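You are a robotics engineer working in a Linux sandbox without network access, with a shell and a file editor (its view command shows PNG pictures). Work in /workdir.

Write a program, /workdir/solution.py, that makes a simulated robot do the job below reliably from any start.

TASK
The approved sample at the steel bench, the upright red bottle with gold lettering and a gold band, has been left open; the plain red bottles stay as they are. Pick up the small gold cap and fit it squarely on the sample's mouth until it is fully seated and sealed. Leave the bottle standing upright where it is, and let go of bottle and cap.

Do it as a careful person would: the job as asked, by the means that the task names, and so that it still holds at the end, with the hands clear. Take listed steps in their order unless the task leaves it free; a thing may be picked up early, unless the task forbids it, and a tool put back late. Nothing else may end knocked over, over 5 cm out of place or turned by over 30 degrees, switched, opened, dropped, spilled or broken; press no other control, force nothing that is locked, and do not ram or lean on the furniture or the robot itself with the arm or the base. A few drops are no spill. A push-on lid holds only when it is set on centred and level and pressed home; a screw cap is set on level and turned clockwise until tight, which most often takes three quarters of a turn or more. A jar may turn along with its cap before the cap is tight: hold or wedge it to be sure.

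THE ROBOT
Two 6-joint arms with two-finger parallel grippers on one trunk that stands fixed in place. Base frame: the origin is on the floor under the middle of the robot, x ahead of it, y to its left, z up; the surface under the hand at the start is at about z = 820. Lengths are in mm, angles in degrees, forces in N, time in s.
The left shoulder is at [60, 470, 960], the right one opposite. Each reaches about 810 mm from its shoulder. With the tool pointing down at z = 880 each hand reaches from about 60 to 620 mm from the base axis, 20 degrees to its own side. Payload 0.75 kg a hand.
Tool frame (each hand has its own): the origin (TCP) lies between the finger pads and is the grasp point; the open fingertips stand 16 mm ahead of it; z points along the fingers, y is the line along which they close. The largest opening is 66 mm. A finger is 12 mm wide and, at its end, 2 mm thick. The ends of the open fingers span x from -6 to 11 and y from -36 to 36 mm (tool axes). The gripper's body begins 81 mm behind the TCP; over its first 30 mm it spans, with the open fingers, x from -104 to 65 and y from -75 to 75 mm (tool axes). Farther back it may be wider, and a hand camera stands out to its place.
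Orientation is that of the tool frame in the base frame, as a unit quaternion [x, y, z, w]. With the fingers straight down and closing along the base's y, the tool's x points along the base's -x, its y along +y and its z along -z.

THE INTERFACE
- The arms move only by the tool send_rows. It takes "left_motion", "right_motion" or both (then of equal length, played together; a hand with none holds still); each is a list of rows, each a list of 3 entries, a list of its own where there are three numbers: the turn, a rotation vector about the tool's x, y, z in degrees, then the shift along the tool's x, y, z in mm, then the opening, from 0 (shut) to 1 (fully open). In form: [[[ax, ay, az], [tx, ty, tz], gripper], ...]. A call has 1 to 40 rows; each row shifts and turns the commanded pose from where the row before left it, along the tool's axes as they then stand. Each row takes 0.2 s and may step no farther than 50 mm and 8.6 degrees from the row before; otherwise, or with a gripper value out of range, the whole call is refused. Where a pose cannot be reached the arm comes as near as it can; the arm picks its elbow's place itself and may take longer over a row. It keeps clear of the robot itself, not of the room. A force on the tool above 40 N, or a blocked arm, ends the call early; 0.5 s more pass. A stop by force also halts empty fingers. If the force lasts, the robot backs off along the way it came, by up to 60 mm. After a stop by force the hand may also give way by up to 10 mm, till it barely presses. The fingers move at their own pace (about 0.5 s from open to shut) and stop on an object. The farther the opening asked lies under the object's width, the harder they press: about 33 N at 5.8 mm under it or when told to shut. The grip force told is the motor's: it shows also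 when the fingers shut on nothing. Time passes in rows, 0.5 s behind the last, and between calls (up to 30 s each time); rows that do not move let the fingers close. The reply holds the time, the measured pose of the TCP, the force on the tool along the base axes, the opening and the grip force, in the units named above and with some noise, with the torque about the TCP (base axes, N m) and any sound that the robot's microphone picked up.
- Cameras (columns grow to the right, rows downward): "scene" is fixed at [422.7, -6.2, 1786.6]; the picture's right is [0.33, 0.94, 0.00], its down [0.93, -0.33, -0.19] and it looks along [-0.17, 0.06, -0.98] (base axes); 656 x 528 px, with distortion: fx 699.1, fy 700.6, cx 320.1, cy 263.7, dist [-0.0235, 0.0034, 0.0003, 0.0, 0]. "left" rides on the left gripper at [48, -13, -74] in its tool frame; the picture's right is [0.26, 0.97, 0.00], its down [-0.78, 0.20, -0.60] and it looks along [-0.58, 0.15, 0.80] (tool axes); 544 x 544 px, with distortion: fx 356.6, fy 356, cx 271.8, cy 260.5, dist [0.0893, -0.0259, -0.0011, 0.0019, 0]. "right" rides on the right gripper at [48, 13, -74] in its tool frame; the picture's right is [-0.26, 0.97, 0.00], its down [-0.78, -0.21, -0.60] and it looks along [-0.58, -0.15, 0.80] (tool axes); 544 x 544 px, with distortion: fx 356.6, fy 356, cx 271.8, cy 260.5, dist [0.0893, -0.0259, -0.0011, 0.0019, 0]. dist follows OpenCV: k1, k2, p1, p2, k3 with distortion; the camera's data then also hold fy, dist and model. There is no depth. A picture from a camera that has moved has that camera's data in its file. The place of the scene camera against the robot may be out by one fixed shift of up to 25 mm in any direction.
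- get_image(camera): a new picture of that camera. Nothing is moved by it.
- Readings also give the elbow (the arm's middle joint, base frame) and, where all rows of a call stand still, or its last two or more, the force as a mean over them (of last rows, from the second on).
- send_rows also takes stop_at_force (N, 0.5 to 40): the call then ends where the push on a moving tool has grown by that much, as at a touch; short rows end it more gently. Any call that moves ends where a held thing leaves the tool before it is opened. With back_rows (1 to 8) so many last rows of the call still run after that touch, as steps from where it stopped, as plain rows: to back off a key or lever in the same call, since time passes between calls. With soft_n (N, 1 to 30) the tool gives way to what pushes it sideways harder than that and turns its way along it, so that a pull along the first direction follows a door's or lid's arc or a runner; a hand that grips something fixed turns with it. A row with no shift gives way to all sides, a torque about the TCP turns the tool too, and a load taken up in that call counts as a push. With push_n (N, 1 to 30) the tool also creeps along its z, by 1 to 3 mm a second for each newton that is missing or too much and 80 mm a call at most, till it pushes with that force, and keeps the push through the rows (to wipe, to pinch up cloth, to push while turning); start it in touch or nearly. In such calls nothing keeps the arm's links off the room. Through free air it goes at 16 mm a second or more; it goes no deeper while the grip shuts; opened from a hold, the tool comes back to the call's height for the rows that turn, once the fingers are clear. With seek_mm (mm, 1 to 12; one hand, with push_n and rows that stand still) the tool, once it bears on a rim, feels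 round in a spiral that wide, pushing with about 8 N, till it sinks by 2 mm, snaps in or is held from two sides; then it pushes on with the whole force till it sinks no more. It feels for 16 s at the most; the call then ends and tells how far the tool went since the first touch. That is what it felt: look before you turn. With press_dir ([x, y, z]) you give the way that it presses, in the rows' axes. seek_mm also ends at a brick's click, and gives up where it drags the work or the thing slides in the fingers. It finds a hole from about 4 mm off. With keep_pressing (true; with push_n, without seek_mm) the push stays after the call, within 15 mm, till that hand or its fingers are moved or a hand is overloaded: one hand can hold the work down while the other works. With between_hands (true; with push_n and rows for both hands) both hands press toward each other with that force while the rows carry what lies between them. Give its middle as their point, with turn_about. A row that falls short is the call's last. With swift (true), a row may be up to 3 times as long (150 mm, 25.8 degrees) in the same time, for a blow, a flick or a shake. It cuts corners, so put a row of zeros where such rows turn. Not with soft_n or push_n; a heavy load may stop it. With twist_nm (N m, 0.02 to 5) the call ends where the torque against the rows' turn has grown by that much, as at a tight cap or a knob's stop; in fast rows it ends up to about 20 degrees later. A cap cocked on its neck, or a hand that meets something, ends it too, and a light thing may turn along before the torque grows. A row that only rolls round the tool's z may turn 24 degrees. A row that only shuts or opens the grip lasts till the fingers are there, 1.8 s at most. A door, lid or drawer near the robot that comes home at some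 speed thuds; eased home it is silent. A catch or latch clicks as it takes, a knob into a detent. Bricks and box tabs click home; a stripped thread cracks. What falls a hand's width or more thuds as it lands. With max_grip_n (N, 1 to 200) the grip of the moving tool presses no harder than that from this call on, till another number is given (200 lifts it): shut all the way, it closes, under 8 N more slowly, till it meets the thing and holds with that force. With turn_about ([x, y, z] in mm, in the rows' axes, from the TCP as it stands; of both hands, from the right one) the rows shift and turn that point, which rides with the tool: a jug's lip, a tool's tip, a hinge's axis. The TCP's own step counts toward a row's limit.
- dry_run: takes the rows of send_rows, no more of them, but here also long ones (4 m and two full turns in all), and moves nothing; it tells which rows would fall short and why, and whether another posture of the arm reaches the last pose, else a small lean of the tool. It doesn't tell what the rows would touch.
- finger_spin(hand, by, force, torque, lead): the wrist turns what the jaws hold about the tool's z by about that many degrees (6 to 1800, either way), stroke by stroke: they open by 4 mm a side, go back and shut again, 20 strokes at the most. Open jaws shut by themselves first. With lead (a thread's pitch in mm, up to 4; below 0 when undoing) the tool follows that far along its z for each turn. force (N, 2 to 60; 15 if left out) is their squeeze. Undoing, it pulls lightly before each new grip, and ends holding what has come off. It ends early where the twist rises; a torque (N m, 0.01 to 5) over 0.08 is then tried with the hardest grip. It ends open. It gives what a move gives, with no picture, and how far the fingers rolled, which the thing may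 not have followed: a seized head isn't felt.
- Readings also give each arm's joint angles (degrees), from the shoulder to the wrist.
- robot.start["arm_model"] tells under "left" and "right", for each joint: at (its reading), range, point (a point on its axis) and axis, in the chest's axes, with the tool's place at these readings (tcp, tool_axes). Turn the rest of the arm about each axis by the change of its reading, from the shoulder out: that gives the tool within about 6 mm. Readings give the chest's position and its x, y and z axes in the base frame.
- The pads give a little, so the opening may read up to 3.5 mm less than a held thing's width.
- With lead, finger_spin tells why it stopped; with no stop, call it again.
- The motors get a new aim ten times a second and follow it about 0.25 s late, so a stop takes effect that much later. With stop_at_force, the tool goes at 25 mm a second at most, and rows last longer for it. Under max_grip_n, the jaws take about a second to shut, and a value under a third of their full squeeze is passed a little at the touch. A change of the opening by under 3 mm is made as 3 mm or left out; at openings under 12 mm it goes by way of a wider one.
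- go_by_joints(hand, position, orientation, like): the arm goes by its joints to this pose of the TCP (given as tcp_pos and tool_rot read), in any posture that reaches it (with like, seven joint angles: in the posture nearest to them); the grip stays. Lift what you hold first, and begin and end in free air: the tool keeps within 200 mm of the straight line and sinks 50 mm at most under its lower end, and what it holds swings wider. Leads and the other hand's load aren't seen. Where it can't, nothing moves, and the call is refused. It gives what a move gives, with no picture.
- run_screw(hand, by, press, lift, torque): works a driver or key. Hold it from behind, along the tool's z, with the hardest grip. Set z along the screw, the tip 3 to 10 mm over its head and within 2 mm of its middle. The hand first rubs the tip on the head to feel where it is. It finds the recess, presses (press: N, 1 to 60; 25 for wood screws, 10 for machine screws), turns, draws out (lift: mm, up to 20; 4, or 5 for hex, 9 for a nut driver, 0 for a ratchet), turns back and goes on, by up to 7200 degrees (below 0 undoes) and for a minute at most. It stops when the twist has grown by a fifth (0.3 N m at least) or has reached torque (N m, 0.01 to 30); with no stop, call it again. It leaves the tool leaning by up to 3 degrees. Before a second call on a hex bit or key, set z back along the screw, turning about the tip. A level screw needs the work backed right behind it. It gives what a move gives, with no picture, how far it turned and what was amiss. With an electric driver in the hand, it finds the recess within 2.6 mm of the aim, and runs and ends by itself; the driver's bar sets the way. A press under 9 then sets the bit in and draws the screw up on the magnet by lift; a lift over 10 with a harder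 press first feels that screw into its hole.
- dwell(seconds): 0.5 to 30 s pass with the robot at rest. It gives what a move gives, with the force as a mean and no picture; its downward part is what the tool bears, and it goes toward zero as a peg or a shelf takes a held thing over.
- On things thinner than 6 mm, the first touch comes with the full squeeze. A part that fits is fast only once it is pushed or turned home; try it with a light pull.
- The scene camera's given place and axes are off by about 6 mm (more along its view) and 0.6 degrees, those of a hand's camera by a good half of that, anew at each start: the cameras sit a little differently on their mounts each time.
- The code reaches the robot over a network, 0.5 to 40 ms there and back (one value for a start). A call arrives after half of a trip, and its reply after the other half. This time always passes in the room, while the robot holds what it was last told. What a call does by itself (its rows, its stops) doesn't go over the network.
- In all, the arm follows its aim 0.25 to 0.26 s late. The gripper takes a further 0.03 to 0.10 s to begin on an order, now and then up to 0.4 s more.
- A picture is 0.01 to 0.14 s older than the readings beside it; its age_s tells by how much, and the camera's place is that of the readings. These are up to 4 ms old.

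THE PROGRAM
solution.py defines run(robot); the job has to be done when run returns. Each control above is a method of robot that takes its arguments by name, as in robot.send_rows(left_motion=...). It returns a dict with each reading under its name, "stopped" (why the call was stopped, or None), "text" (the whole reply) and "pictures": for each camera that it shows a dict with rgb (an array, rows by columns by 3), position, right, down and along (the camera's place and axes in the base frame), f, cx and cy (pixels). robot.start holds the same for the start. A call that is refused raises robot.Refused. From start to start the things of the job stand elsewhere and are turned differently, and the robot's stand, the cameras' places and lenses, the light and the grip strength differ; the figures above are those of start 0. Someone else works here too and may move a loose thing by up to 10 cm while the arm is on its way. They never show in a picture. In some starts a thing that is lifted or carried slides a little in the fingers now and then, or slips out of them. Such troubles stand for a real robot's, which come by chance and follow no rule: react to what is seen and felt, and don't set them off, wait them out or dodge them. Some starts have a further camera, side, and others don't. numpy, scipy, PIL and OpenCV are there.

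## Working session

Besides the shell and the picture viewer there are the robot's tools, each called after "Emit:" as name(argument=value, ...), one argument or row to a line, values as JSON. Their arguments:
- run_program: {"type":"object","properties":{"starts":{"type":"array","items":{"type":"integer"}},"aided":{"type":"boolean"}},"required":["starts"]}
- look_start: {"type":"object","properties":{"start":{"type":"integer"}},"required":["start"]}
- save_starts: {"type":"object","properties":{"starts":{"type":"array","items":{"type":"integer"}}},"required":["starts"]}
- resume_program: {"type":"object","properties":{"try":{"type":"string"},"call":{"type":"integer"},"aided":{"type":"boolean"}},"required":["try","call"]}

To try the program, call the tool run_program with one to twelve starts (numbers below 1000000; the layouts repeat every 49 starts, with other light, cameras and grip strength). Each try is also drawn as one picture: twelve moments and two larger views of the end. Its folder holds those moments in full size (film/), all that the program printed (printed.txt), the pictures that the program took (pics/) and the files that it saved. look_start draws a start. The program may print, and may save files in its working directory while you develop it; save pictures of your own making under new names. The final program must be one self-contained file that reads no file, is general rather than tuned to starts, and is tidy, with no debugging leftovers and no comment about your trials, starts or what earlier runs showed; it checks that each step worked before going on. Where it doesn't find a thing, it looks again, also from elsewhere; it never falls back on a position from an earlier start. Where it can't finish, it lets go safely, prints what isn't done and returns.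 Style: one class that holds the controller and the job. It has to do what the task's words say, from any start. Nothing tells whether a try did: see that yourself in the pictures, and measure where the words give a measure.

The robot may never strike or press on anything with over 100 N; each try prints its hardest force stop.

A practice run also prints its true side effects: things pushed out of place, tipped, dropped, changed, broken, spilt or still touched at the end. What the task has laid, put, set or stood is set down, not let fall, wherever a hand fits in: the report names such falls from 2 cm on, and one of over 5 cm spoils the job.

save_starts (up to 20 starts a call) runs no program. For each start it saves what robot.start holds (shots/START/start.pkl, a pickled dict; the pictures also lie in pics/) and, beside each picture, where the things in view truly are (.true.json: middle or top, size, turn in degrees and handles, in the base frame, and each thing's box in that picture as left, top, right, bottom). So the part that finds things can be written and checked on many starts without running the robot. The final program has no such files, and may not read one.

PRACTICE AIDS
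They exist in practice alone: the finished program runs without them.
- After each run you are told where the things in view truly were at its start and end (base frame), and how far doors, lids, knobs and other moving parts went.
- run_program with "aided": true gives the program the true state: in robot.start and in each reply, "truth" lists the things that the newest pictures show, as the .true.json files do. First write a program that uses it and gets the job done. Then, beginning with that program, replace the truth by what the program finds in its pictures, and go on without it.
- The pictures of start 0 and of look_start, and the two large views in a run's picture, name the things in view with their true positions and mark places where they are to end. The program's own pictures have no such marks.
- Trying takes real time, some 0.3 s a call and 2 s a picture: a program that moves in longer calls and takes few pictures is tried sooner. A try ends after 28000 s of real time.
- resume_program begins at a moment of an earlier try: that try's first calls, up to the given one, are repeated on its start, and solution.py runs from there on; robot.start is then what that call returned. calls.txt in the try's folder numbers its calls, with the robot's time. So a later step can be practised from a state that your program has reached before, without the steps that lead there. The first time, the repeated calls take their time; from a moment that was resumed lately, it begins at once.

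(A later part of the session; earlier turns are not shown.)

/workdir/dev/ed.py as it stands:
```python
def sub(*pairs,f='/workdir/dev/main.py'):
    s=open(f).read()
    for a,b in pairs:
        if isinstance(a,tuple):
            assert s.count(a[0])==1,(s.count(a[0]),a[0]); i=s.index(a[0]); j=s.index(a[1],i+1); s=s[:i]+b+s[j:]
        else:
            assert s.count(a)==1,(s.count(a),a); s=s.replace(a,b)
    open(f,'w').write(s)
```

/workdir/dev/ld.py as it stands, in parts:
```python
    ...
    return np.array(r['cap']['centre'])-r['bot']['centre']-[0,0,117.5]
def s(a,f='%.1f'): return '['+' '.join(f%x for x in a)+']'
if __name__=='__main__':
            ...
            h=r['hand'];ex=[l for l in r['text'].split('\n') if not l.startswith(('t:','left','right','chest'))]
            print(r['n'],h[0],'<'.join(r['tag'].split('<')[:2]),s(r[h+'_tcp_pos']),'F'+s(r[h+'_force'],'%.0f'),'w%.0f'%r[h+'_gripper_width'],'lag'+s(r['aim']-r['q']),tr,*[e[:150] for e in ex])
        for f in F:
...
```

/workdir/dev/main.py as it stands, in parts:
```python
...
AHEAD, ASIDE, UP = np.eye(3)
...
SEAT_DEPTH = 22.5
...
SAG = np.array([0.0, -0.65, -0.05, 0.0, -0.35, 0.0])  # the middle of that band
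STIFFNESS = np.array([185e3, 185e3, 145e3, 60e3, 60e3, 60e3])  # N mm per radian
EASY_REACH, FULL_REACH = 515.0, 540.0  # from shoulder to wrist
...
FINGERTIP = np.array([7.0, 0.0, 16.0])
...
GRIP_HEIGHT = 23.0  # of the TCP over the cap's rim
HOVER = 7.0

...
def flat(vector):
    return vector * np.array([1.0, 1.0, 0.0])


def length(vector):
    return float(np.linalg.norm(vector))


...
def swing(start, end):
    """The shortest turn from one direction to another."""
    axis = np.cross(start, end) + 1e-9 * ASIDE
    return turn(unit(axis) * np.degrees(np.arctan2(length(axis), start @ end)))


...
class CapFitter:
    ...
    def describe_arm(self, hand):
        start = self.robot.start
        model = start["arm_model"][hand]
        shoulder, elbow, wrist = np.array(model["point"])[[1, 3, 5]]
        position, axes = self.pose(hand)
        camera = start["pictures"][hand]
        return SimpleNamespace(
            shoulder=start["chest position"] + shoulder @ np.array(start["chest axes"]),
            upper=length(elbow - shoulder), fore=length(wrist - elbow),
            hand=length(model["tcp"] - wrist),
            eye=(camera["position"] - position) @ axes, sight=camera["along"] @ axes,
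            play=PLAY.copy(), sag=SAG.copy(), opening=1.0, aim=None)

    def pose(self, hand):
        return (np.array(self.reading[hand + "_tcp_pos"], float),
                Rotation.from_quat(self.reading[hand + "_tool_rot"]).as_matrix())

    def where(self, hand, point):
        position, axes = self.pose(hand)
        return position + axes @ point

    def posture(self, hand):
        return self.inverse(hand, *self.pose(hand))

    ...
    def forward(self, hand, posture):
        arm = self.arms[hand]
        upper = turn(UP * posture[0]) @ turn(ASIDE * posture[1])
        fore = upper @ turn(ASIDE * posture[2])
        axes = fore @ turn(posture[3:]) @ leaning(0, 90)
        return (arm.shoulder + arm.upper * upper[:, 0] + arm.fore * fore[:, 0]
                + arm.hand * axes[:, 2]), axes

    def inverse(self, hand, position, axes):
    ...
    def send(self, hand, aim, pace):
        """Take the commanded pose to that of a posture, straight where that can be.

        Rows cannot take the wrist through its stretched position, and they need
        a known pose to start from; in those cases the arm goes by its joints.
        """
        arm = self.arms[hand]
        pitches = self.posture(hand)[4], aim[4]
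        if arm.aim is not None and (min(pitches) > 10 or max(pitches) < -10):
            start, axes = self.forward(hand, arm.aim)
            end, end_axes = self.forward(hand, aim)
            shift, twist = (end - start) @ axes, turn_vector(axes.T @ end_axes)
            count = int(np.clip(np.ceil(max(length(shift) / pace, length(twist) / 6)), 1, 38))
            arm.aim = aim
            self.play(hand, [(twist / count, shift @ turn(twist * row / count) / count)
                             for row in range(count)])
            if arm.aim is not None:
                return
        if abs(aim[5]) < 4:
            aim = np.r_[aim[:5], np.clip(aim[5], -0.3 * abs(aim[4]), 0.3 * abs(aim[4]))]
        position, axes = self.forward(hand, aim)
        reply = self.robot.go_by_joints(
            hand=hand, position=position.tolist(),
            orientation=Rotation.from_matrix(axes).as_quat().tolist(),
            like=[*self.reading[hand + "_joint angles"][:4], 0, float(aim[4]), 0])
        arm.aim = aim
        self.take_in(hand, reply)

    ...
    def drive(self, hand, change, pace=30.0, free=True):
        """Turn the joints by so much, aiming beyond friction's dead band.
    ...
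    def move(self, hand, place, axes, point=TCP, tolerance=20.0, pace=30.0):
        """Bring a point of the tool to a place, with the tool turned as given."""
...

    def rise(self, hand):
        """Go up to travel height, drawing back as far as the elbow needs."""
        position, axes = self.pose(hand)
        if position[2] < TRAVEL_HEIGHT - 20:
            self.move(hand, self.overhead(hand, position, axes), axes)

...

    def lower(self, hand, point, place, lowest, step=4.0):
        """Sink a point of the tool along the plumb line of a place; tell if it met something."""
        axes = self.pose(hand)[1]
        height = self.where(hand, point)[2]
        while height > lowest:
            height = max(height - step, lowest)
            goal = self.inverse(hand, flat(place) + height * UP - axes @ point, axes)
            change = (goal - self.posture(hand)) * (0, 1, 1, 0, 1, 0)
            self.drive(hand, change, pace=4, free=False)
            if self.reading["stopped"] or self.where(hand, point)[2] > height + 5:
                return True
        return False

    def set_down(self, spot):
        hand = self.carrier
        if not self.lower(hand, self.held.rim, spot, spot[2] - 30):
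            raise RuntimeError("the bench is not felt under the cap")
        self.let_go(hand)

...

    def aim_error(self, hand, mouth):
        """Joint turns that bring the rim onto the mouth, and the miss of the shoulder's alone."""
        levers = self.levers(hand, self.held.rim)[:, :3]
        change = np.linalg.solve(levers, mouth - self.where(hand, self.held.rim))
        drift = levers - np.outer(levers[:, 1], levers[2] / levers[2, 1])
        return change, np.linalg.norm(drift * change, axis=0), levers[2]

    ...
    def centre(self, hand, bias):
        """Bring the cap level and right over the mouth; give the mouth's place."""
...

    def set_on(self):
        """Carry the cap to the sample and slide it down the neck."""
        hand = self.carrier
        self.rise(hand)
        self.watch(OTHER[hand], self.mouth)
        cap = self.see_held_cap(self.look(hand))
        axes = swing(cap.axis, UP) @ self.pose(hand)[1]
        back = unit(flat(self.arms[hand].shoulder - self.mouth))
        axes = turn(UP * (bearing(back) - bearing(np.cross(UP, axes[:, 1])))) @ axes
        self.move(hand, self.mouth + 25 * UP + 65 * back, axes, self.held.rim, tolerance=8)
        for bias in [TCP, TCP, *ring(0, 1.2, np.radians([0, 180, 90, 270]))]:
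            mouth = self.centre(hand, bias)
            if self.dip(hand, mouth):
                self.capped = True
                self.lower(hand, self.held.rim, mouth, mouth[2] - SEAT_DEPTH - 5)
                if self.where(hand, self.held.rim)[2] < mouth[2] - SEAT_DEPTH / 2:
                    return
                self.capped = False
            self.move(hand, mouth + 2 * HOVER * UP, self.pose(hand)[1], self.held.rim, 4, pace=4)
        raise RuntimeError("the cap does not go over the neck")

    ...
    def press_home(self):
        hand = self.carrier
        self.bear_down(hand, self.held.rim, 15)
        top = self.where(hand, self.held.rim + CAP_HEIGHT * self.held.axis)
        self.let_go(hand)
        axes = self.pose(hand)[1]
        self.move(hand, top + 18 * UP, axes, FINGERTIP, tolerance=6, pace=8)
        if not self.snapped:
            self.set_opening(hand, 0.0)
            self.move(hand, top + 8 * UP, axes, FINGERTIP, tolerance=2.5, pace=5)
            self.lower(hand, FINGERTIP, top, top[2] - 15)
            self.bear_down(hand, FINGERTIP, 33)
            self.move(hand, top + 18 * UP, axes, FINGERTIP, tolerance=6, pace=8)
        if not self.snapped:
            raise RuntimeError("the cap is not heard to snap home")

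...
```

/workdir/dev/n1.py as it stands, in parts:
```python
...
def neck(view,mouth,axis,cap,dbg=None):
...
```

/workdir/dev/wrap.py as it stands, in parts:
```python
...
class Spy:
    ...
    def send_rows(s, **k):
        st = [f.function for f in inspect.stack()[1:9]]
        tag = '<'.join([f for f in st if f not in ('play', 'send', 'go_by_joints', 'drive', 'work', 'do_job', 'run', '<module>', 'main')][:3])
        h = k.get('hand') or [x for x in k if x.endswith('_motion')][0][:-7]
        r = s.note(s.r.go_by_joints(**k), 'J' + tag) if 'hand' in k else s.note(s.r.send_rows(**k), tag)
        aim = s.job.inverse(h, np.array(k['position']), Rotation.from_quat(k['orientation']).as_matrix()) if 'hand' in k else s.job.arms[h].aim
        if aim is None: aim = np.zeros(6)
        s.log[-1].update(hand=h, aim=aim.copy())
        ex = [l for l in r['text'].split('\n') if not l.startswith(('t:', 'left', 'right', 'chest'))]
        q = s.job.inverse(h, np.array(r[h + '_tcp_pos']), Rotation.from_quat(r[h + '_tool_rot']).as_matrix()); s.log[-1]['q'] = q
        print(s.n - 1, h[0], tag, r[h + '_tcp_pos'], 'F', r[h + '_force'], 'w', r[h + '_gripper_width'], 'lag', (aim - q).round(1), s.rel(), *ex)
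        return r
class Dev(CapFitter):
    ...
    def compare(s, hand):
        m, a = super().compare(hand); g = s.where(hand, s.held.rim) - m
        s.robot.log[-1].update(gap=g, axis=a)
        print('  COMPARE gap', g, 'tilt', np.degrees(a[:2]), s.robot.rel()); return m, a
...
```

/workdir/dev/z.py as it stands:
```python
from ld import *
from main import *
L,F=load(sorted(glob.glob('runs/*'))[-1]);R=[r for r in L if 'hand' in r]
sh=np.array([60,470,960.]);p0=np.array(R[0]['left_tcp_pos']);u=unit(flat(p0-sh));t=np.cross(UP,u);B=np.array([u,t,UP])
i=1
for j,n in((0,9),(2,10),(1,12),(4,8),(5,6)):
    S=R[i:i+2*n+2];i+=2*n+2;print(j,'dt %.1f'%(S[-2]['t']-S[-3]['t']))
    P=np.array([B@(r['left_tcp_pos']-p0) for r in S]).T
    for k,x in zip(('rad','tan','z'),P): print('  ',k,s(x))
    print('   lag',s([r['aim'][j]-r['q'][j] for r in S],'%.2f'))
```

```bash
cd /workdir; python3 dev/z.py
```

```text
0 dt 0.7
   rad [-0.1 0.6 0.6 0.7 0.7 0.9 0.9 0.7 0.7 0.7 0.7 0.7 0.7 0.6 0.7 0.6 0.6 0.7 0.6 0.6]
   tan [-0.1 0.7 0.8 1.6 2.0 3.1 3.4 4.9 4.9 4.9 4.9 5.1 5.1 4.3 3.7 1.4 2.0 2.0 1.1 1.1]
   z [0.4 0.9 0.9 1.0 1.0 1.1 1.1 1.0 1.0 1.0 1.0 1.0 1.0 1.1 1.2 0.8 0.9 0.9 0.9 0.9]
   lag [0.09 0.04 0.09 0.05 0.06 -0.02 0.00 0.10 0.13 0.13 0.07 0.01 -0.05 0.01 0.03 -0.02 -0.06 -0.11 -0.06 -0.06]
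2 dt 0.8
   rad [0.9 0.3 -0.2 -0.8 -1.0 -1.4 -2.6 -2.6 -3.6 -3.8 -3.8 -4.4 -4.5 -4.1 -3.0 -2.0 -1.5 -1.5 -0.1 0.7 0.7 0.7]
   tan [1.0 1.2 1.1 1.2 -0.7 -0.2 -0.1 -0.1 0.1 0.0 0.0 -0.2 -0.1 -0.5 -0.4 -0.4 -0.6 -0.6 -0.5 -0.6 -0.6 -0.6]
   z [1.2 -0.5 -2.7 -4.8 -6.2 -7.1 -10.7 -10.8 -16.1 -16.3 -16.3 -17.0 -15.7 -14.1 -12.8 -10.2 -9.0 -8.8 -4.0 -3.3 -1.9 -1.7]
   lag [-0.26 -0.27 -0.31 -0.48 -0.21 -0.03 -0.40 -0.04 -0.61 -0.25 -0.25 -0.66 -0.68 -0.64 -0.88 -0.44 -0.71 -1.09 -0.22 -0.61 -0.65 -0.61]
1 dt 0.8
   rad [1.2 1.7 2.6 3.2 3.8 4.4 4.9 5.8 6.3 6.7 7.3 8.6 8.6 7.7 7.8 7.6 7.8 7.8 7.8 8.0 7.9 7.3 7.1 7.0 6.0 5.7]
   tan [-0.7 -0.9 -0.7 -0.8 -0.3 -0.2 0.1 -0.3 -0.0 -0.3 -0.1 -0.2 -0.1 0.0 -0.0 0.1 -0.5 -0.4 0.2 0.2 0.3 -0.7 -0.2 -0.2 -0.1 -0.2]
   z [-1.1 -2.5 -8.7 -9.2 -12.9 -16.5 -19.6 -23.0 -26.2 -28.9 -31.6 -34.5 -36.3 -37.6 -37.6 -37.2 -36.3 -36.3 -36.2 -36.0 -36.1 -34.0 -30.0 -25.4 -23.0 -19.7]
   lag [-0.28 -0.13 -0.37 -0.17 -0.19 -0.22 -0.22 -0.24 -0.25 -0.17 -0.10 -0.16 -0.33 -0.66 -0.94 -1.21 -1.49 -1.82 -2.17 -2.44 -2.73 -2.78 -2.78 -2.71 -2.78 -2.41]
4 dt 0.7
   rad [4.9 4.9 4.7 3.8 3.8 2.7 2.7 2.7 2.7 2.7 2.4 2.4 4.3 4.6 4.6 4.6 4.6 4.6]
   tan [-0.4 -0.4 0.1 0.0 0.0 0.0 -0.1 -0.1 -0.1 -0.1 0.0 0.0 -0.1 -0.3 -0.3 -0.3 -0.3 -0.3]
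   z [-20.6 -20.7 -21.4 -22.5 -22.5 -23.9 -24.0 -24.0 -24.0 -24.0 -24.3 -24.3 -21.5 -21.3 -21.3 -21.3 -21.3 -21.3]
   lag [-0.28 -0.07 0.14 0.03 0.23 -0.15 0.07 0.27 0.27 0.07 -0.40 -0.60 0.03 0.06 -0.14 -0.34 -0.54 -0.54]
5 dt 0.7
   rad [5.5 5.5 5.5 5.4 5.4 5.7 5.8 5.8 5.3 5.2 5.2 5.8 5.8 5.8]
   tan [1.1 0.5 0.5 2.7 2.7 3.6 3.6 3.6 2.1 2.0 2.1 0.9 0.9 0.9]
   z [-19.9 -20.0 -20.0 -20.0 -20.0 -19.5 -19.4 -19.4 -19.9 -19.9 -19.9 -19.6 -19.6 -19.6]
   lag [-0.12 0.04 0.24 0.16 0.19 -0.08 -0.02 -0.22 0.28 0.07 -0.11 -0.02 0.04 0.04]
```

```bash
cd /workdir; python3 dev/ld.py runs/009_start0 | grep 'dip<' | cut -c1-110 | awk 'NR%2==1'; cat > dev/z.py <<'E'
from ed import sub
sub((('''PLAY = ''','''STIFFNESS'''),'''PLAY = np.array([0.12, 1.05, 0.45, 0.25, 0.25, 0.2])  # half of friction's dead band
SAG = np.array([0.0, -1.2, -0.35, 0.0, -0.2, 0.0])  # the middle of that band
'''),
(('''    def lower(self''','''    def set_down'''),''),
('''    def rise(self''','''    def shift(self, hand, vector):
        position, axes = self.forward(hand, self.arms[hand].aim)
        self.send(hand, self.inverse(hand, position + vector, axes), pace=4)

    def lower(self, hand, point, place, tolerance=3.0):
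        """Sink a point of the tool to a place in small steps; tell if it met something.

        While all joints keep turning one way, their friction does not show, and
        each step can mend the sideways error.
        """
        position, axes = self.pose(hand)
        change = self.inverse(hand, position - UP, axes) - self.posture(hand)
        if not self.arms[hand].sinking:
            self.drive(hand, change * (0, 1, 1, 0, 1, 0), pace=8, free=False)
        unmet = 0.0
        for _ in range(20):
            before = self.where(hand, point)
            error = place - before
            step = np.clip(-error[2], 0, 3)
            if unmet > 6.5 or step < 1 and length(flat(error)) < tolerance:
                break
            self.shift(hand, 0.7 * flat(error) - step * UP)
            sunk = (before - self.where(hand, point))[2]
            unmet = 0.0 if sunk > 0.6 * step else unmet + step - sunk
        self.arms[hand].sinking = True
        return unmet > 6.5

    def load(self, hand):
        """The upward push on the tool that the shoulder's torque stands for."""
        lever = self.pose(hand)[0] - self.arms[hand].shoulder
        torque = (np.cross(lever, self.reading[hand + "_force"])
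                  + 1000 * np.array(self.reading[hand + "_ft_torque"]))
        return torque @ np.cross(lever, UP) / length(flat(lever)) ** 2

    def rise(self'''),
('opening=1.0, aim=None)','opening=1.0, aim=None, sinking=False)'),
('''        pitches = self.posture(hand)[4], aim[4]
''','''        arm.sinking = False
        pitches = self.posture(hand)[4], aim[4]
'''),
("self.lower(hand, self.held.rim, spot, spot[2] - 30)","self.lower(hand, self.held.rim, spot - 30 * UP)"),
(('''    def aim_error''','''    def set_on'''),'''    def centre(self, hand):
        """Bring the cap level and a finger's width over the mouth; give the mouth's place."""
        for _ in range(6):
            mouth, axis = self.compare(hand)
            gap = self.where(hand, self.held.rim) - mouth
            if length(flat(axis)) < np.radians(1.5) and length(gap - HOVER * UP) < 5:
                return mouth
            axes = swing(axis, UP) @ self.pose(hand)[1]
            self.move(hand, mouth + HOVER * UP, axes, self.held.rim, tolerance=3, pace=8)
        raise RuntimeError("the cap does not come to rest over the mouth")

    def dip(self, hand, bias):
        """Lower the cap onto the mouth; tell whether it went down over the neck."""
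        mouth = self.centre(hand) + bias
        self.lower(hand, self.held.rim, mouth + 8 * UP, tolerance=1.5)
        mouth = self.compare(hand)[0] + bias
        self.lower(hand, self.held.rim, mouth + 2.5 * UP, tolerance=0.6)
        self.capped = True
        self.lower(hand, self.held.rim, mouth - (SEAT_DEPTH + 8) * UP)
        self.capped = self.where(hand, self.held.rim)[2] < mouth[2] - SEAT_DEPTH / 2
        if not self.capped:
            self.move(hand, mouth + HOVER * UP, self.pose(hand)[1], self.held.rim, 4, pace=4)
        return self.capped

'''),
(('''            mouth = self.centre(hand, bias)''','''        raise RuntimeError("the cap does not go'''),'''            if self.dip(hand, bias):
                return
'''),
('HOVER = 7.0','HOVER = 16.0'),
("self.lower(hand, FINGERTIP, top, top[2] - 15)","self.lower(hand, FINGERTIP, top - 15 * UP)"),
)
sub(("'w%.0f'%r[h+'_gripper_width']","'L%.0f'%load_(r,h),'w%.0f'%r[h+'_gripper_width']"),
("def s(a,","""def load_(r,h):
    l=np.array(r[h+'_tcp_pos'])-[60,470 if h=='left' else -470,960]
    return (np.cross(l,r[h+'_force'])+1000*np.array(r[h+'_ft_torque']))@np.cross(l,[0,0,1])/(l[:2]@l[:2])
def s(a,"""),f='/workdir/dev/ld.py')
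sub(("('play', 'send',","('play', 'send', 'shift',"),f='/workdir/dev/wrap.py')
E
python3 dev/z.py; cat dev/main.py dev/wrap.py > solution.py
```

```text
56 l dip<dip [396.4 -52.3 1056.3] F[-6 8 1] w35 lag[0.1 -0.2 -0.4 0.1 -0.1 -0.1] T[-3.0 -4.0 0.5] 3 0
101 l dip<dip [397.3 -53.0 1056.0] F[-4 4 3] w35 lag[-0.1 -0.4 -0.2 0.2 -0.2 0.2] T[-2.0 -4.0 -0.5] 3 0
120 l dip<dip [398.6 -52.3 1056.8] F[-5 7 0] w35 lag[0.0 -0.2 -0.8 0.0 0.4 0.0] T[0.0 -3.0 0.5] 3 0
181 l dip<dip [397.6 -51.5 1055.9] F[-10 14 -2] w35 lag[0.0 -0.1 -0.6 -0.3 0.3 -0.0] T[-2.0 -3.0 -0.5] 2 0
217 l dip<dip [396.8 -52.9 1056.0] F[-7 10 -1] w35 lag[0.1 -0.2 -0.9 0.1 0.3 -0.1] T[-3.0 -4.0 -0.5] 2 0
```

Emit:
run_program(
  starts=[0,11,15,26],
  aided=true,
)

```text
start 0: the program ran to its end; ended at 69 s after 60 calls; force stops 0; side effects: none; picture: runs/013_start0/film.png
truly, at the start (base frame, mm): approved sample bottle middle [390.0, -56.0, 942.0], turned -90.0 degrees; bench scale tare button middle [294.0, -111.0, 839.0], slid to -0.0 (shut 0.0, open 2.0); bench scale middle [380.0, -56.0, 829.0], turned -90.0 degrees; gold bottle cap middle [450.0, 144.0, 833.0], turned -90.0 degrees
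truly, at the end (base frame, mm): approved sample bottle middle [390.0, -56.0, 942.0], turned -89.0 degrees; gold bottle cap middle [390.0, -56.0, 1037.0], turned -109.0 degrees; bench scale tare button middle [294.0, -111.0, 839.0], slid to -0.0 (shut 0.0, open 2.0); bench scale middle [380.0, -56.0, 829.0], turned -90.0 degrees; plain red bottle middle [575.0, 364.0, 924.0], turned -10.0 degrees; gold band decal middle [533.0, -255.0, 820.0], its own corners [[517.0, -180.0, 820.0], [523.0, -330.0, 820.0], [549.0, -330.0, 820.0], [543.0, -180.0, 820.0]], 100% lying open
truly, parts that move: bench scale tare button slides from 0 (shut) to 2 (open) mm: -0 at the start, -0 to -0 on the way, -0 at the end; conveyor main switch turns from 0 (shut) to 90 (open) degrees: 90 at the start, 90 to 90 on the way, 90 at the end; speed dial turns from 0 (shut) to 180 (open) degrees: 90 at the start, 90 to 90 on the way, 90 at the end; green start key slides from 0 (shut) to 6 (open) mm: -0 at the start, -0 to -0 on the way, -0 at the end; red stop key slides from 0 (shut) to 6 (open) mm: -0 at the start, -0 to -0 on the way, -0 at the end; emergency stop slides from 0 (shut) to 9 (open) mm: 0 at the start, 0 to 0 on the way, 0 at the end
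The cap is seated on the sample.
END t 69.2 calls 61 snapped True dips [True] TRUE rel [  0.    0.  -22.5] tilt 0 0 maxtilt 0 stops 0

start 11: the program ran to its end; ended at 102 s after 85 calls; force stops 0; side effects: none; picture: runs/013_start11/film.png
truly, at the start (base frame, mm): approved sample bottle middle [440.0, -142.0, 942.0], turned -90.0 degrees; bench scale tare button middle [344.0, -197.0, 839.0], slid to -0.0 (shut 0.0, open 2.0); bench scale middle [430.0, -142.0, 829.0], turned -90.0 degrees; gold bottle cap middle [500.0, 58.0, 833.0], turned -90.0 degrees
truly, at the end (base frame, mm): approved sample bottle middle [440.0, -142.0, 942.0], turned -90.0 degrees; gold bottle cap middle [440.0, -142.0, 1037.0], turned -115.0 degrees; bench scale tare button middle [344.0, -197.0, 839.0], slid to -0.0 (shut 0.0, open 2.0); bench scale middle [430.0, -142.0, 829.0], turned -90.0 degrees
truly, parts that move: bench scale tare button slides from 0 (shut) to 2 (open) mm: -0 at the start, -0 to -0 on the way, -0 at the end; conveyor main switch turns from 0 (shut) to 90 (open) degrees: 90 at the start, 90 to 90 on the way, 90 at the end; speed dial turns from 0 (shut) to 180 (open) degrees: 90 at the start, 90 to 90 on the way, 90 at the end; green start key slides from 0 (shut) to 6 (open) mm: -0 at the start, -0 to -0 on the way, -0 at the end; red stop key slides from 0 (shut) to 6 (open) mm: -0 at the start, -0 to -0 on the way, -0 at the end; emergency stop slides from 0 (shut) to 9 (open) mm: 0 at the start, 0 to 0 on the way, 0 at the end
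The cap is seated on the sample.
END t 102.0 calls 86 snapped True dips [True] TRUE rel [  0.    0.  -22.5] tilt 0 0 maxtilt 1 stops 0

start 15: the program ran to its end; ended at 93 s after 92 calls; force stops 0; side effects: none; picture: runs/013_start15/film.png
truly, at the start (base frame, mm): approved sample bottle middle [440.0, -54.0, 942.0], turned -90.0 degrees; bench scale tare button middle [344.0, -109.0, 839.0], slid to -0.0 (shut 0.0, open 2.0); bench scale middle [430.0, -54.0, 829.0], turned -90.0 degrees; gold bottle cap middle [500.0, 146.0, 833.0], turned -90.0 degrees
truly, at the end (base frame, mm): approved sample bottle middle [440.0, -54.0, 942.0], turned -90.0 degrees; gold bottle cap middle [440.0, -54.0, 1037.0], turned -105.0 degrees; bench scale tare button middle [344.0, -109.0, 839.0], slid to -0.0 (shut 0.0, open 2.0); bench scale middle [430.0, -54.0, 829.0], turned -90.0 degrees
truly, parts that move: bench scale tare button slides from 0 (shut) to 2 (open) mm: -0 at the start, -0 to -0 on the way, -0 at the end; conveyor main switch turns from 0 (shut) to 90 (open) degrees: 90 at the start, 90 to 90 on the way, 90 at the end; speed dial turns from 0 (shut) to 180 (open) degrees: 90 at the start, 90 to 90 on the way, 90 at the end; green start key slides from 0 (shut) to 6 (open) mm: -0 at the start, -0 to -0 on the way, -0 at the end; red stop key slides from 0 (shut) to 6 (open) mm: -0 at the start, -0 to -0 on the way, -0 at the end; emergency stop slides from 0 (shut) to 9 (open) mm: 0 at the start, 0 to 0 on the way, 0 at the end
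The cap is seated on the sample.
END t 93.0 calls 93 snapped True dips [False, True] TRUE rel [  0.    0.  -22.5] tilt 0 0 maxtilt 0 stops 0

start 26: the program ran to its end; ended at 59 s after 54 calls; force stops 0; side effects: none; picture: runs/013_start26/film.png
truly, at the start (base frame, mm): approved sample bottle middle [340.0, -14.0, 942.0], turned -90.0 degrees; bench scale tare button middle [244.0, -69.0, 839.0], slid to -0.0 (shut 0.0, open 2.0); gold bottle cap middle [400.0, 186.0, 833.0], turned -90.0 degrees; bench scale middle [330.0, -14.0, 829.0], turned -90.0 degrees; plain red bottle middle [525.0, 406.0, 924.0], turned -10.0 degrees; green rubber squeegee middle [510.0, 296.0, 822.0], turned -102.0 degrees; steel water bowl middle [585.0, 136.0, 850.0], turned -90.0 degrees; gold band decal middle [483.0, -255.0, 820.0], its own corners [[467.0, -180.0, 820.0], [473.0, -330.0, 820.0], [499.0, -330.0, 820.0], [493.0, -180.0, 820.0]], 100% lying open; plain red bottle middle [640.0, 316.0, 924.0], turned -90.0 degrees
truly, at the end (base frame, mm): approved sample bottle middle [340.0, -14.0, 942.0], turned -90.0 degrees; gold bottle cap middle [340.0, -14.0, 1037.0], turned -108.0 degrees; bench scale tare button middle [244.0, -69.0, 839.0], slid to -0.0 (shut 0.0, open 2.0); plain red bottle middle [525.0, 406.0, 924.0], turned -10.0 degrees; bench scale middle [330.0, -14.0, 829.0], turned -90.0 degrees; gold band decal middle [483.0, -255.0, 820.0], its own corners [[467.0, -180.0, 820.0], [473.0, -330.0, 820.0], [499.0, -330.0, 820.0], [493.0, -180.0, 820.0]], 100% lying open; green rubber squeegee middle [510.0, 296.0, 822.0], turned -102.0 degrees; gold band decal middle [526.0, -255.0, 820.0], its own corners [[513.0,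 -180.0, 820.0], [513.0, -330.0, 820.0], [539.0, -330.0, 820.0], [539.0, -180.0, 820.0]], 100% lying open; film with spare decals middle [528.0, -285.0, 820.0], its own corners [[461.0, -165.0, 820.0], [460.0, -405.0, 820.0], [595.0, -405.0, 820.0], [596.0, -165.0, 820.0]], 100% lying open
truly, parts that move: bench scale tare button slides from 0 (shut) to 2 (open) mm: -0 at the start, -0 to -0 on the way, -0 at the end; conveyor main switch turns from 0 (shut) to 90 (open) degrees: 90 at the start, 90 to 90 on the way, 90 at the end; speed dial turns from 0 (shut) to 180 (open) degrees: 90 at the start, 90 to 90 on the way, 90 at the end; green start key slides from 0 (shut) to 6 (open) mm: -0 at the start, -0 to -0 on the way, -0 at the end
The cap is seated on the sample.
END t 58.9 calls 55 snapped True dips [True] TRUE rel [  0.    0.  -22.5] tilt 0 0 maxtilt 0 stops 0
```

```bash
cd /workdir && ls && ls runs | tail -20 && wc -l dev/main.py && sed -n 1,330p dev/main.py
```

```text
dev
pics
runs
shots
solution.py
start0
002_start1
004_start7
005_start7
006_start25
007_start1
007_start11
007_start37
008_start0
008_start7
009_start0
009_start7
010_start0
011_start0
012_start0
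013_start0
013_start11
013_start15
013_start26
871 dev/main.py
"""Fit the gold cap on the open sample bottle and press it home.

The arms are soft and read some millimetres off, so every fine step is steered
by sight: outlines of cap and bottle are fitted in the hand cameras, and only
their places relative to each other are trusted. One hand carries the cap while
the other watches from the side. Lengths are in mm, angles in degrees.
"""
from types import SimpleNamespace

import cv2
import numpy as np
from scipy.interpolate import CubicSpline
from scipy.spatial.transform import Rotation

HANDS = ("left", "right")
OTHER = {"left": "right", "right": "left"}
AHEAD, ASIDE, UP = np.eye(3)
TCP = np.zeros(3)

# The things of the job.
BENCH_HEIGHT = 820.0
CAP_RADIUS, CAP_HEIGHT = 18.5, 27.0
BOTTLE_RADIUS, BOTTLE_HEIGHT = 48.5, 208.0
SEAT_DEPTH = 22.5
BOTTLE_FOOT = (-206.0, 38.2)  # height from the mouth, radius
BOTTLE_SHOULDER = [(-74.5, 47.9), (-62.5, 48.6), (-52.5, 48.0), (-43.0, 45.3),
                   (-34.9, 36.7), (-29.3, 26.8), (-24.5, 17.6)]

# The arms. A posture is azimuth, shoulder, elbow and the wrist's rotation vector.
PLAY = np.array([0.12, 1.05, 0.45, 0.25, 0.25, 0.2])  # half of friction's dead band
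SAG = np.array([0.0, -1.2, -0.35, 0.0, -0.2, 0.0])  # the middle of that band
STIFFNESS = np.array([185e3, 185e3, 145e3, 60e3, 60e3, 60e3])  # N mm per radian
EASY_REACH, FULL_REACH = 515.0, 540.0  # from shoulder to wrist
TRAVEL_HEIGHT = BENCH_HEIGHT + 290
FINGERTIP = np.array([7.0, 0.0, 16.0])
FINGER = [(-6, 0, 16), (11, 0, 16), (-6, 3, 16), (11, 3, 16),
          (-18, 0, -55), (35, 0, -55), (-18, 20, -55), (35, 20, -55)]
HAND_CORNERS = np.array([(x, side * y, z) for side in (-1, 1) for x, y, z in [
    (0, 36, 16), (30, 80, -95), (-30, 80, -95), (-104, 30, -95), (65, 35, -85),
    (0, 40, -200)]])

GRIP_HEIGHT = 23.0  # of the TCP over the cap's rim
HOVER = 16.0


def unit(vector):
    return vector / (np.linalg.norm(vector, axis=-1, keepdims=True) + 1e-12)


def flat(vector):
    return vector * np.array([1.0, 1.0, 0.0])


def length(vector):
    return float(np.linalg.norm(vector))


def ramp(value, low, high):
    return np.clip((value - low) / (high - low), 0, 1)


def turn(vector):
    return Rotation.from_rotvec(vector, degrees=True).as_matrix()


def turn_vector(matrix):
    return Rotation.from_matrix(matrix).as_rotvec(degrees=True)


def swing(start, end):
    """The shortest turn from one direction to another."""
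    axis = np.cross(start, end) + 1e-9 * ASIDE
    return turn(unit(axis) * np.degrees(np.arctan2(length(axis), start @ end)))


def bearing(vector):
    return np.degrees(np.arctan2(vector[1], vector[0]))


def leaning(azimuth, lean):
    """Tool axes with the fingers raised from straight down toward an azimuth."""
    return turn(UP * azimuth) @ turn(ASIDE * (180 - lean))


def ring(height, radius, angles):
    return np.c_[radius * np.cos(angles), radius * np.sin(angles),
                 np.full(len(angles), height)]


def lathe(profile):
    angles = np.linspace(0, 2 * np.pi, 96, endpoint=False)
    return np.vstack([ring(height, radius, angles) for height, radius in profile])


def rounded(profile):
    way = np.r_[0, np.cumsum(np.linalg.norm(np.diff(profile, axis=0), axis=1))]
    return CubicSpline(way, profile, bc_type="natural")(np.linspace(0, way[-1], 25))


# Solids of revolution. The cap's origin is the middle of its rim, the bottle's
# that of its mouth. Rims are (height, the way that the end face looks).
CAP = SimpleNamespace(
    colour="gold", cloud=lathe([(0, CAP_RADIUS), (CAP_HEIGHT, CAP_RADIUS)]),
    rims=[(CAP_HEIGHT, 1), (0, -1)], foot=0.0, middle=CAP_HEIGHT / 2, areas=(250, 3500))
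BOTTLE = SimpleNamespace(
    colour="red", cloud=lathe([BOTTLE_FOOT, *rounded(BOTTLE_SHOULDER)]),
    rims=[], foot=-BOTTLE_HEIGHT - 10, middle=-100.0, areas=(3000, 24000))


def disc(size):
    return cv2.getStructuringElement(cv2.MORPH_ELLIPSE, (size, size))


def make_view(picture):
    """A picture with its camera and soft maps of what is gold and what is red."""
    rgb = cv2.GaussianBlur(np.asarray(picture["rgb"], np.float32), (0, 0), 0.7)
    log = np.log(cv2.GaussianBlur(rgb, (0, 0), 0.8) + 8)
    redness, yellowness = log[..., 0] - log[..., 1], log[..., 1] - log[..., 2]
    grey = ((rgb[..., 1] > 50) & (rgb.max(2) < 235)
            & (abs(redness) < 0.3) & (abs(yellowness) < 0.3))
    if grey.any():
        redness = redness - np.median(redness[grey])
        yellowness = yellowness - np.median(yellowness[grey])
    axes = np.array([picture["right"], picture["down"], picture["along"]], float).T
    return SimpleNamespace(
        rgb=rgb,
        gold=(ramp(yellowness, 0.1, 0.35) * ramp(0.85 * yellowness - redness, 0, 0.1)
              * ramp(redness, -0.06, 0.03)),
        red=ramp(redness - np.maximum(yellowness, 0), 0.15, 0.45),
        fingers=np.zeros(rgb.shape[:2], np.float32),
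        origin=np.array(picture["position"], float),
        axes=Rotation.from_matrix(axes).as_matrix(),
        lens=np.array([[picture["f"], 0, picture["cx"]],
                       [0, picture.get("fy", picture["f"]), picture["cy"]], [0, 0, 1.0]]),
        dist=np.array(picture.get("dist", np.zeros(5)), float))


def project(view, points):
    local = (points - view.origin) @ view.axes
    x, y = np.moveaxis(np.clip(local[..., :2] / np.maximum(local[..., 2:], 1), -1.4, 1.4), -1, 0)
    k1, k2, p1, p2, k3 = view.dist
    square = x * x + y * y
    gain = 1 + square * (k1 + square * (k2 + square * k3))
    bent = np.stack([x * gain + 2 * p1 * x * y + p2 * (square + 2 * x * x),
                     y * gain + 2 * p2 * x * y + p1 * (square + 2 * y * y)], -1)
    return bent * np.diag(view.lens)[:2] + view.lens[:2, 2]


def in_picture(view, pixels, margin=2):
    size = np.array(view.rgb.shape[1::-1])
    return np.all((pixels >= margin) & (pixels < size - margin), -1)


def sample(image, pixels):
    grid = pixels.reshape(len(pixels), -1, 2).astype(np.float32)
    values = cv2.remap(image, grid, None, cv2.INTER_LINEAR, borderMode=cv2.BORDER_REPLICATE)
    return values.reshape(pixels.shape[:-1] + image.shape[2:])


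def silhouette(view, cloud):
    """The closed line of those points that bound a convex thing in the view."""
    local = (cloud - view.origin) @ view.axes
    seen = local[:, :2] / np.maximum(local[:, 2:], 10)
    order = cv2.convexHull(seen.astype(np.float32), returnPoints=False)[:, 0]
    return cloud[np.r_[order, order[0]]]


def stations(view, line):
    """Points every few pixels along a line, with its normals in the picture."""
    local = (line - view.origin) @ view.axes
    seen = np.c_[local[:, :2], np.ones(len(line))] / np.maximum(local[:, 2:], 10)
    way = np.r_[0, np.cumsum(np.linalg.norm(np.diff(seen[:, :2], axis=0), axis=1))]
    way *= view.lens[0, 0]

    def at(marks):
        x, y, nearness = (np.interp(marks, way, column) for column in seen.T)
        return view.origin + (np.c_[x, y, np.ones(len(x))] / nearness[:, None]) @ view.axes.T

    marks = np.arange(2, way[-1] - 1, np.clip(way[-1] / 100, 1.5, 4))
    marks = marks[in_picture(view, project(view, at(marks)))]
    tangents = unit(project(view, at(marks + 1)) - project(view, at(marks - 1)))
    return at(marks), np.c_[tangents[:, 1], -tangents[:, 0]]


def contour(view, solid, origin, axis):
    """Points on a solid's visible edges, their normals, and which are outline."""
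    axes = swing(UP, axis)
    points, normals = stations(view, silhouette(view, origin + solid.cloud @ axes.T))
    outline = len(points)
    eye = (view.origin - origin) @ axes
    away = length(eye[:2])
    for height, facing in solid.rims:
        if facing * (eye[2] - height) > 0.06 * away and away > 1.3 * CAP_RADIUS:
            angles = np.linspace(-0.8, 0.8, 25) * np.arccos(CAP_RADIUS / away)
            arc = ring(height, CAP_RADIUS, np.radians(bearing(eye)) + angles)
            more_points, more_normals = stations(view, origin + arc @ axes.T)
            points, normals = np.r_[points, more_points], np.r_[normals, more_normals]
    outer = np.arange(len(points)) < outline
    if len(points) and length(eye) > 125:
        free = sample(view.fingers, project(view, points)) < 0.5
        points, normals, outer = points[free], normals[free], outer[free]
    return points, normals, outer


def edge_choices(view, colour, pixels, normals, outer, reach):
    """Offsets of the edges across a contour, and how well each suits the solid."""
    offsets = np.arange(-reach - 5, reach + 5.1, 0.5)
    across = pixels[:, None] + offsets[:, None] * normals[:, None]
    tangents = np.c_[-normals[:, 1], normals[:, 0]]
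    strips = across[:, :, None] + np.array([[-1.5], [0], [1.5]]) * tangents[:, None, None]
    shades = sample(view.rgb, strips).mean(2)
    tint = cv2.blur(sample(colour, strips).mean(2), (9, 1))
    slope = np.linalg.norm(shades[:, 2:] - shades[:, :-2], axis=2)
    before, here, after = slope[:, 8:-10], slope[:, 9:-9], slope[:, 10:-8]
    within, beyond = tint[:, 4:-16], tint[:, 16:-4]
    suits = np.where(outer[:, None], ramp(within - beyond, -0.02, 0.5) * (1.15 - beyond),
                     tint[:, 10:-10])
    contrast = (here / (cv2.blur(shades.mean(2), (9, 1))[:, 10:-10] + 60)) ** 2
    peak = (here >= before) & (here > after) & in_picture(view, across[:, 10:-10], 1)
    shift = 0.25 * (before - after) / np.minimum(before - 2 * here + after, -1e-6)
    return offsets[10:-10] + shift * peak, peak * suits * contrast / (contrast + 0.01)


def rough_place(view, solid, origin, axis, radius):
    """The place near a guess where the solid's outline best encloses its colour."""
    points, normals, outer = contour(view, solid, origin, axis)
    if outer.sum() < 12:
        return origin
    every = max(1, outer.sum() // 50)
    points, normals = points[outer][::every], normals[outer][::every]
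    colour = getattr(view, solid.colour)
    axes = swing(UP, unit(points.mean(0) - view.origin))
    best = np.zeros(3)
    for span, depth, count in ((radius, radius, 25), (radius / 6, radius / 3, 7)):
        side = np.linspace(-span, span, count)
        grid = np.stack(np.meshgrid(side, side, np.linspace(-depth, depth, 7)), -1)
        shifts = best + grid.reshape(-1, 3) @ axes.T
        pixels = project(view, points + shifts[:, None])
        step = sum(sample(colour, pixels - gap * normals) - sample(colour, pixels + gap * normals)
                   for gap in (2, 6))
        best = shifts[(step * in_picture(view, pixels)).sum(1).argmax()]
    return origin + best


def fit(view, solid, guess, upright, radius, sway=3.0):
    """Fit a solid to the picture's edges, from a guess of its origin and axis.

    The result holds origin, axis, their covariance and the share of the
    contour that edges support.
    """
    origin, axis = rough_place(view, solid, guess, upright, radius), upright
    prior = np.diag(np.r_[[radius] * 3, [np.radians(sway)] * 3, 0.4] ** -2.0)
    for reach in (12, 6, 3):
        points, normals, outer = contour(view, solid, origin, axis)
        if len(points) < 25:
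            return SimpleNamespace(origin=guess, axis=upright, support=0.0)
        pixels = project(view, points)
        offsets, weights = edge_choices(
            view, getattr(view, solid.colour), pixels, normals, outer, reach)
        by_shift = np.stack([((project(view, points + 0.1 * way) - pixels) * normals).sum(1) * 10
                             for way in np.eye(3)], 1)
        by_tilt = np.cross(points - origin, by_shift) @ (np.eye(3) - np.outer(axis, axis))
        effect = np.c_[by_shift, by_tilt, outer]
        strayed = np.r_[origin - guess, np.cross(upright, axis), 0]
        change = np.zeros(7)
        for width in np.geomspace(reach / 2, max(reach / 7, 0.8), 10):
            shares = weights * np.exp(-0.5 * ((offsets - (effect @ change)[:, None]) / width) ** 2)
            shares /= shares.sum(1, keepdims=True) + 0.06
            trust = max(width, 1.5) ** -2
            system = trust * (effect.T * shares.sum(1)) @ effect + prior
            change = np.linalg.solve(
                system, trust * effect.T @ (shares * offsets).sum(1) - prior @ strayed)
        origin, axis = origin + change[:3], unit(axis + np.cross(change[3:6], axis))
    return SimpleNamespace(origin=origin, axis=axis, support=shares.sum(1).mean(),
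                           spread=np.linalg.inv(system)[:6, :6])


def mirror_plane(view, mouth, axis, cap):
    """The plane through the camera about which the glass neck's dark lines are symmetric.

    Gives a point and an axis in that plane, its normal, and how far this plane
    stands out against the next best.
    """
    grey = np.log(view.rgb.mean(2) + 20)
    lines = cv2.morphologyEx(grey, cv2.MORPH_BLACKHAT, disc(7)).clip(max=0.12)
    hidden = np.zeros_like(grey)
    rim = project(view, silhouette(view, cap.origin + CAP.cloud @ swing(UP, cap.axis).T))
    hidden = cv2.dilate(cv2.fillConvexPoly(hidden, rim.astype(np.int32), 1), disc(9))
    across, heights = np.linspace(-30, 30, 301), np.arange(-30, 18, 0.2)
    first, second = np.meshgrid(across, across)
    pairs = (first - second > 12) & (first - second < 36) & (abs(first + second) < 20.1)
    bins = np.rint((first + second)[pairs] * 5).astype(int) + 100
    shifts = np.linspace(-10, 10, 201)
    middle, leads = mouth - 12 * axis, []
    for rolls in (np.arange(-7, 7.1, 1), np.arange(-1, 1.1, 0.25)):
        normal = unit(np.cross(axis, middle - view.origin))
        turns = [turn(np.cross(normal, axis) * roll) for roll in rolls]
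        plane = across[:, None] * normal + heights[:, None, None] * axis
        scores = []
        for rolled in turns:
            pixels = project(view, middle + plane @ rolled.T)
            patch = sample(lines, pixels)
            patch -= cv2.blur(patch, (21, 1))
            patch *= in_picture(view, pixels, 4) * (1 - sample(hidden, pixels))
            scores.append(np.bincount(bins, (patch.T @ patch)[pairs]))
        best, column = np.unravel_index(np.argmax(scores), np.shape(scores))
        tops = np.max(scores, axis=0)
        leads.append(tops.max() / (tops[abs(shifts - shifts[column]) > 1.5].max() + 0.1))
        middle, axis = middle + shifts[column] * turns[best] @ normal, turns[best] @ axis
    return middle, axis, unit(np.cross(axis, middle - view.origin)), leads[0]


def patches(view, solid):
    """Rough origins for the patches that could be this solid on the bench."""
    mask = (getattr(view, solid.colour) > 0.5).astype(np.uint8)
    mask = cv2.morphologyEx(mask, cv2.MORPH_OPEN, np.ones((5, 5), np.uint8))
    _, _, stats, centres = cv2.connectedComponentsWithStats(mask)
    places = []
    for area, centre in zip(stats[1:, cv2.CC_STAT_AREA], centres[1:]):
        seen = cv2.undistortPoints(centre.reshape(1, 1, 2), view.lens, view.dist)
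        ray = view.axes @ np.r_[seen.ravel(), 1]
        if ray[2] < -0.1:
            depth = (BENCH_HEIGHT + solid.middle - solid.foot - view.origin[2]) / ray[2]
            size = area * (depth / view.lens[0, 0]) ** 2 / length(ray)
            if depth > 0 and solid.areas[0] < size < solid.areas[1]:
                places.append(view.origin + depth * ray - solid.middle * UP)
    return places


def lettering(view, bottle):
```

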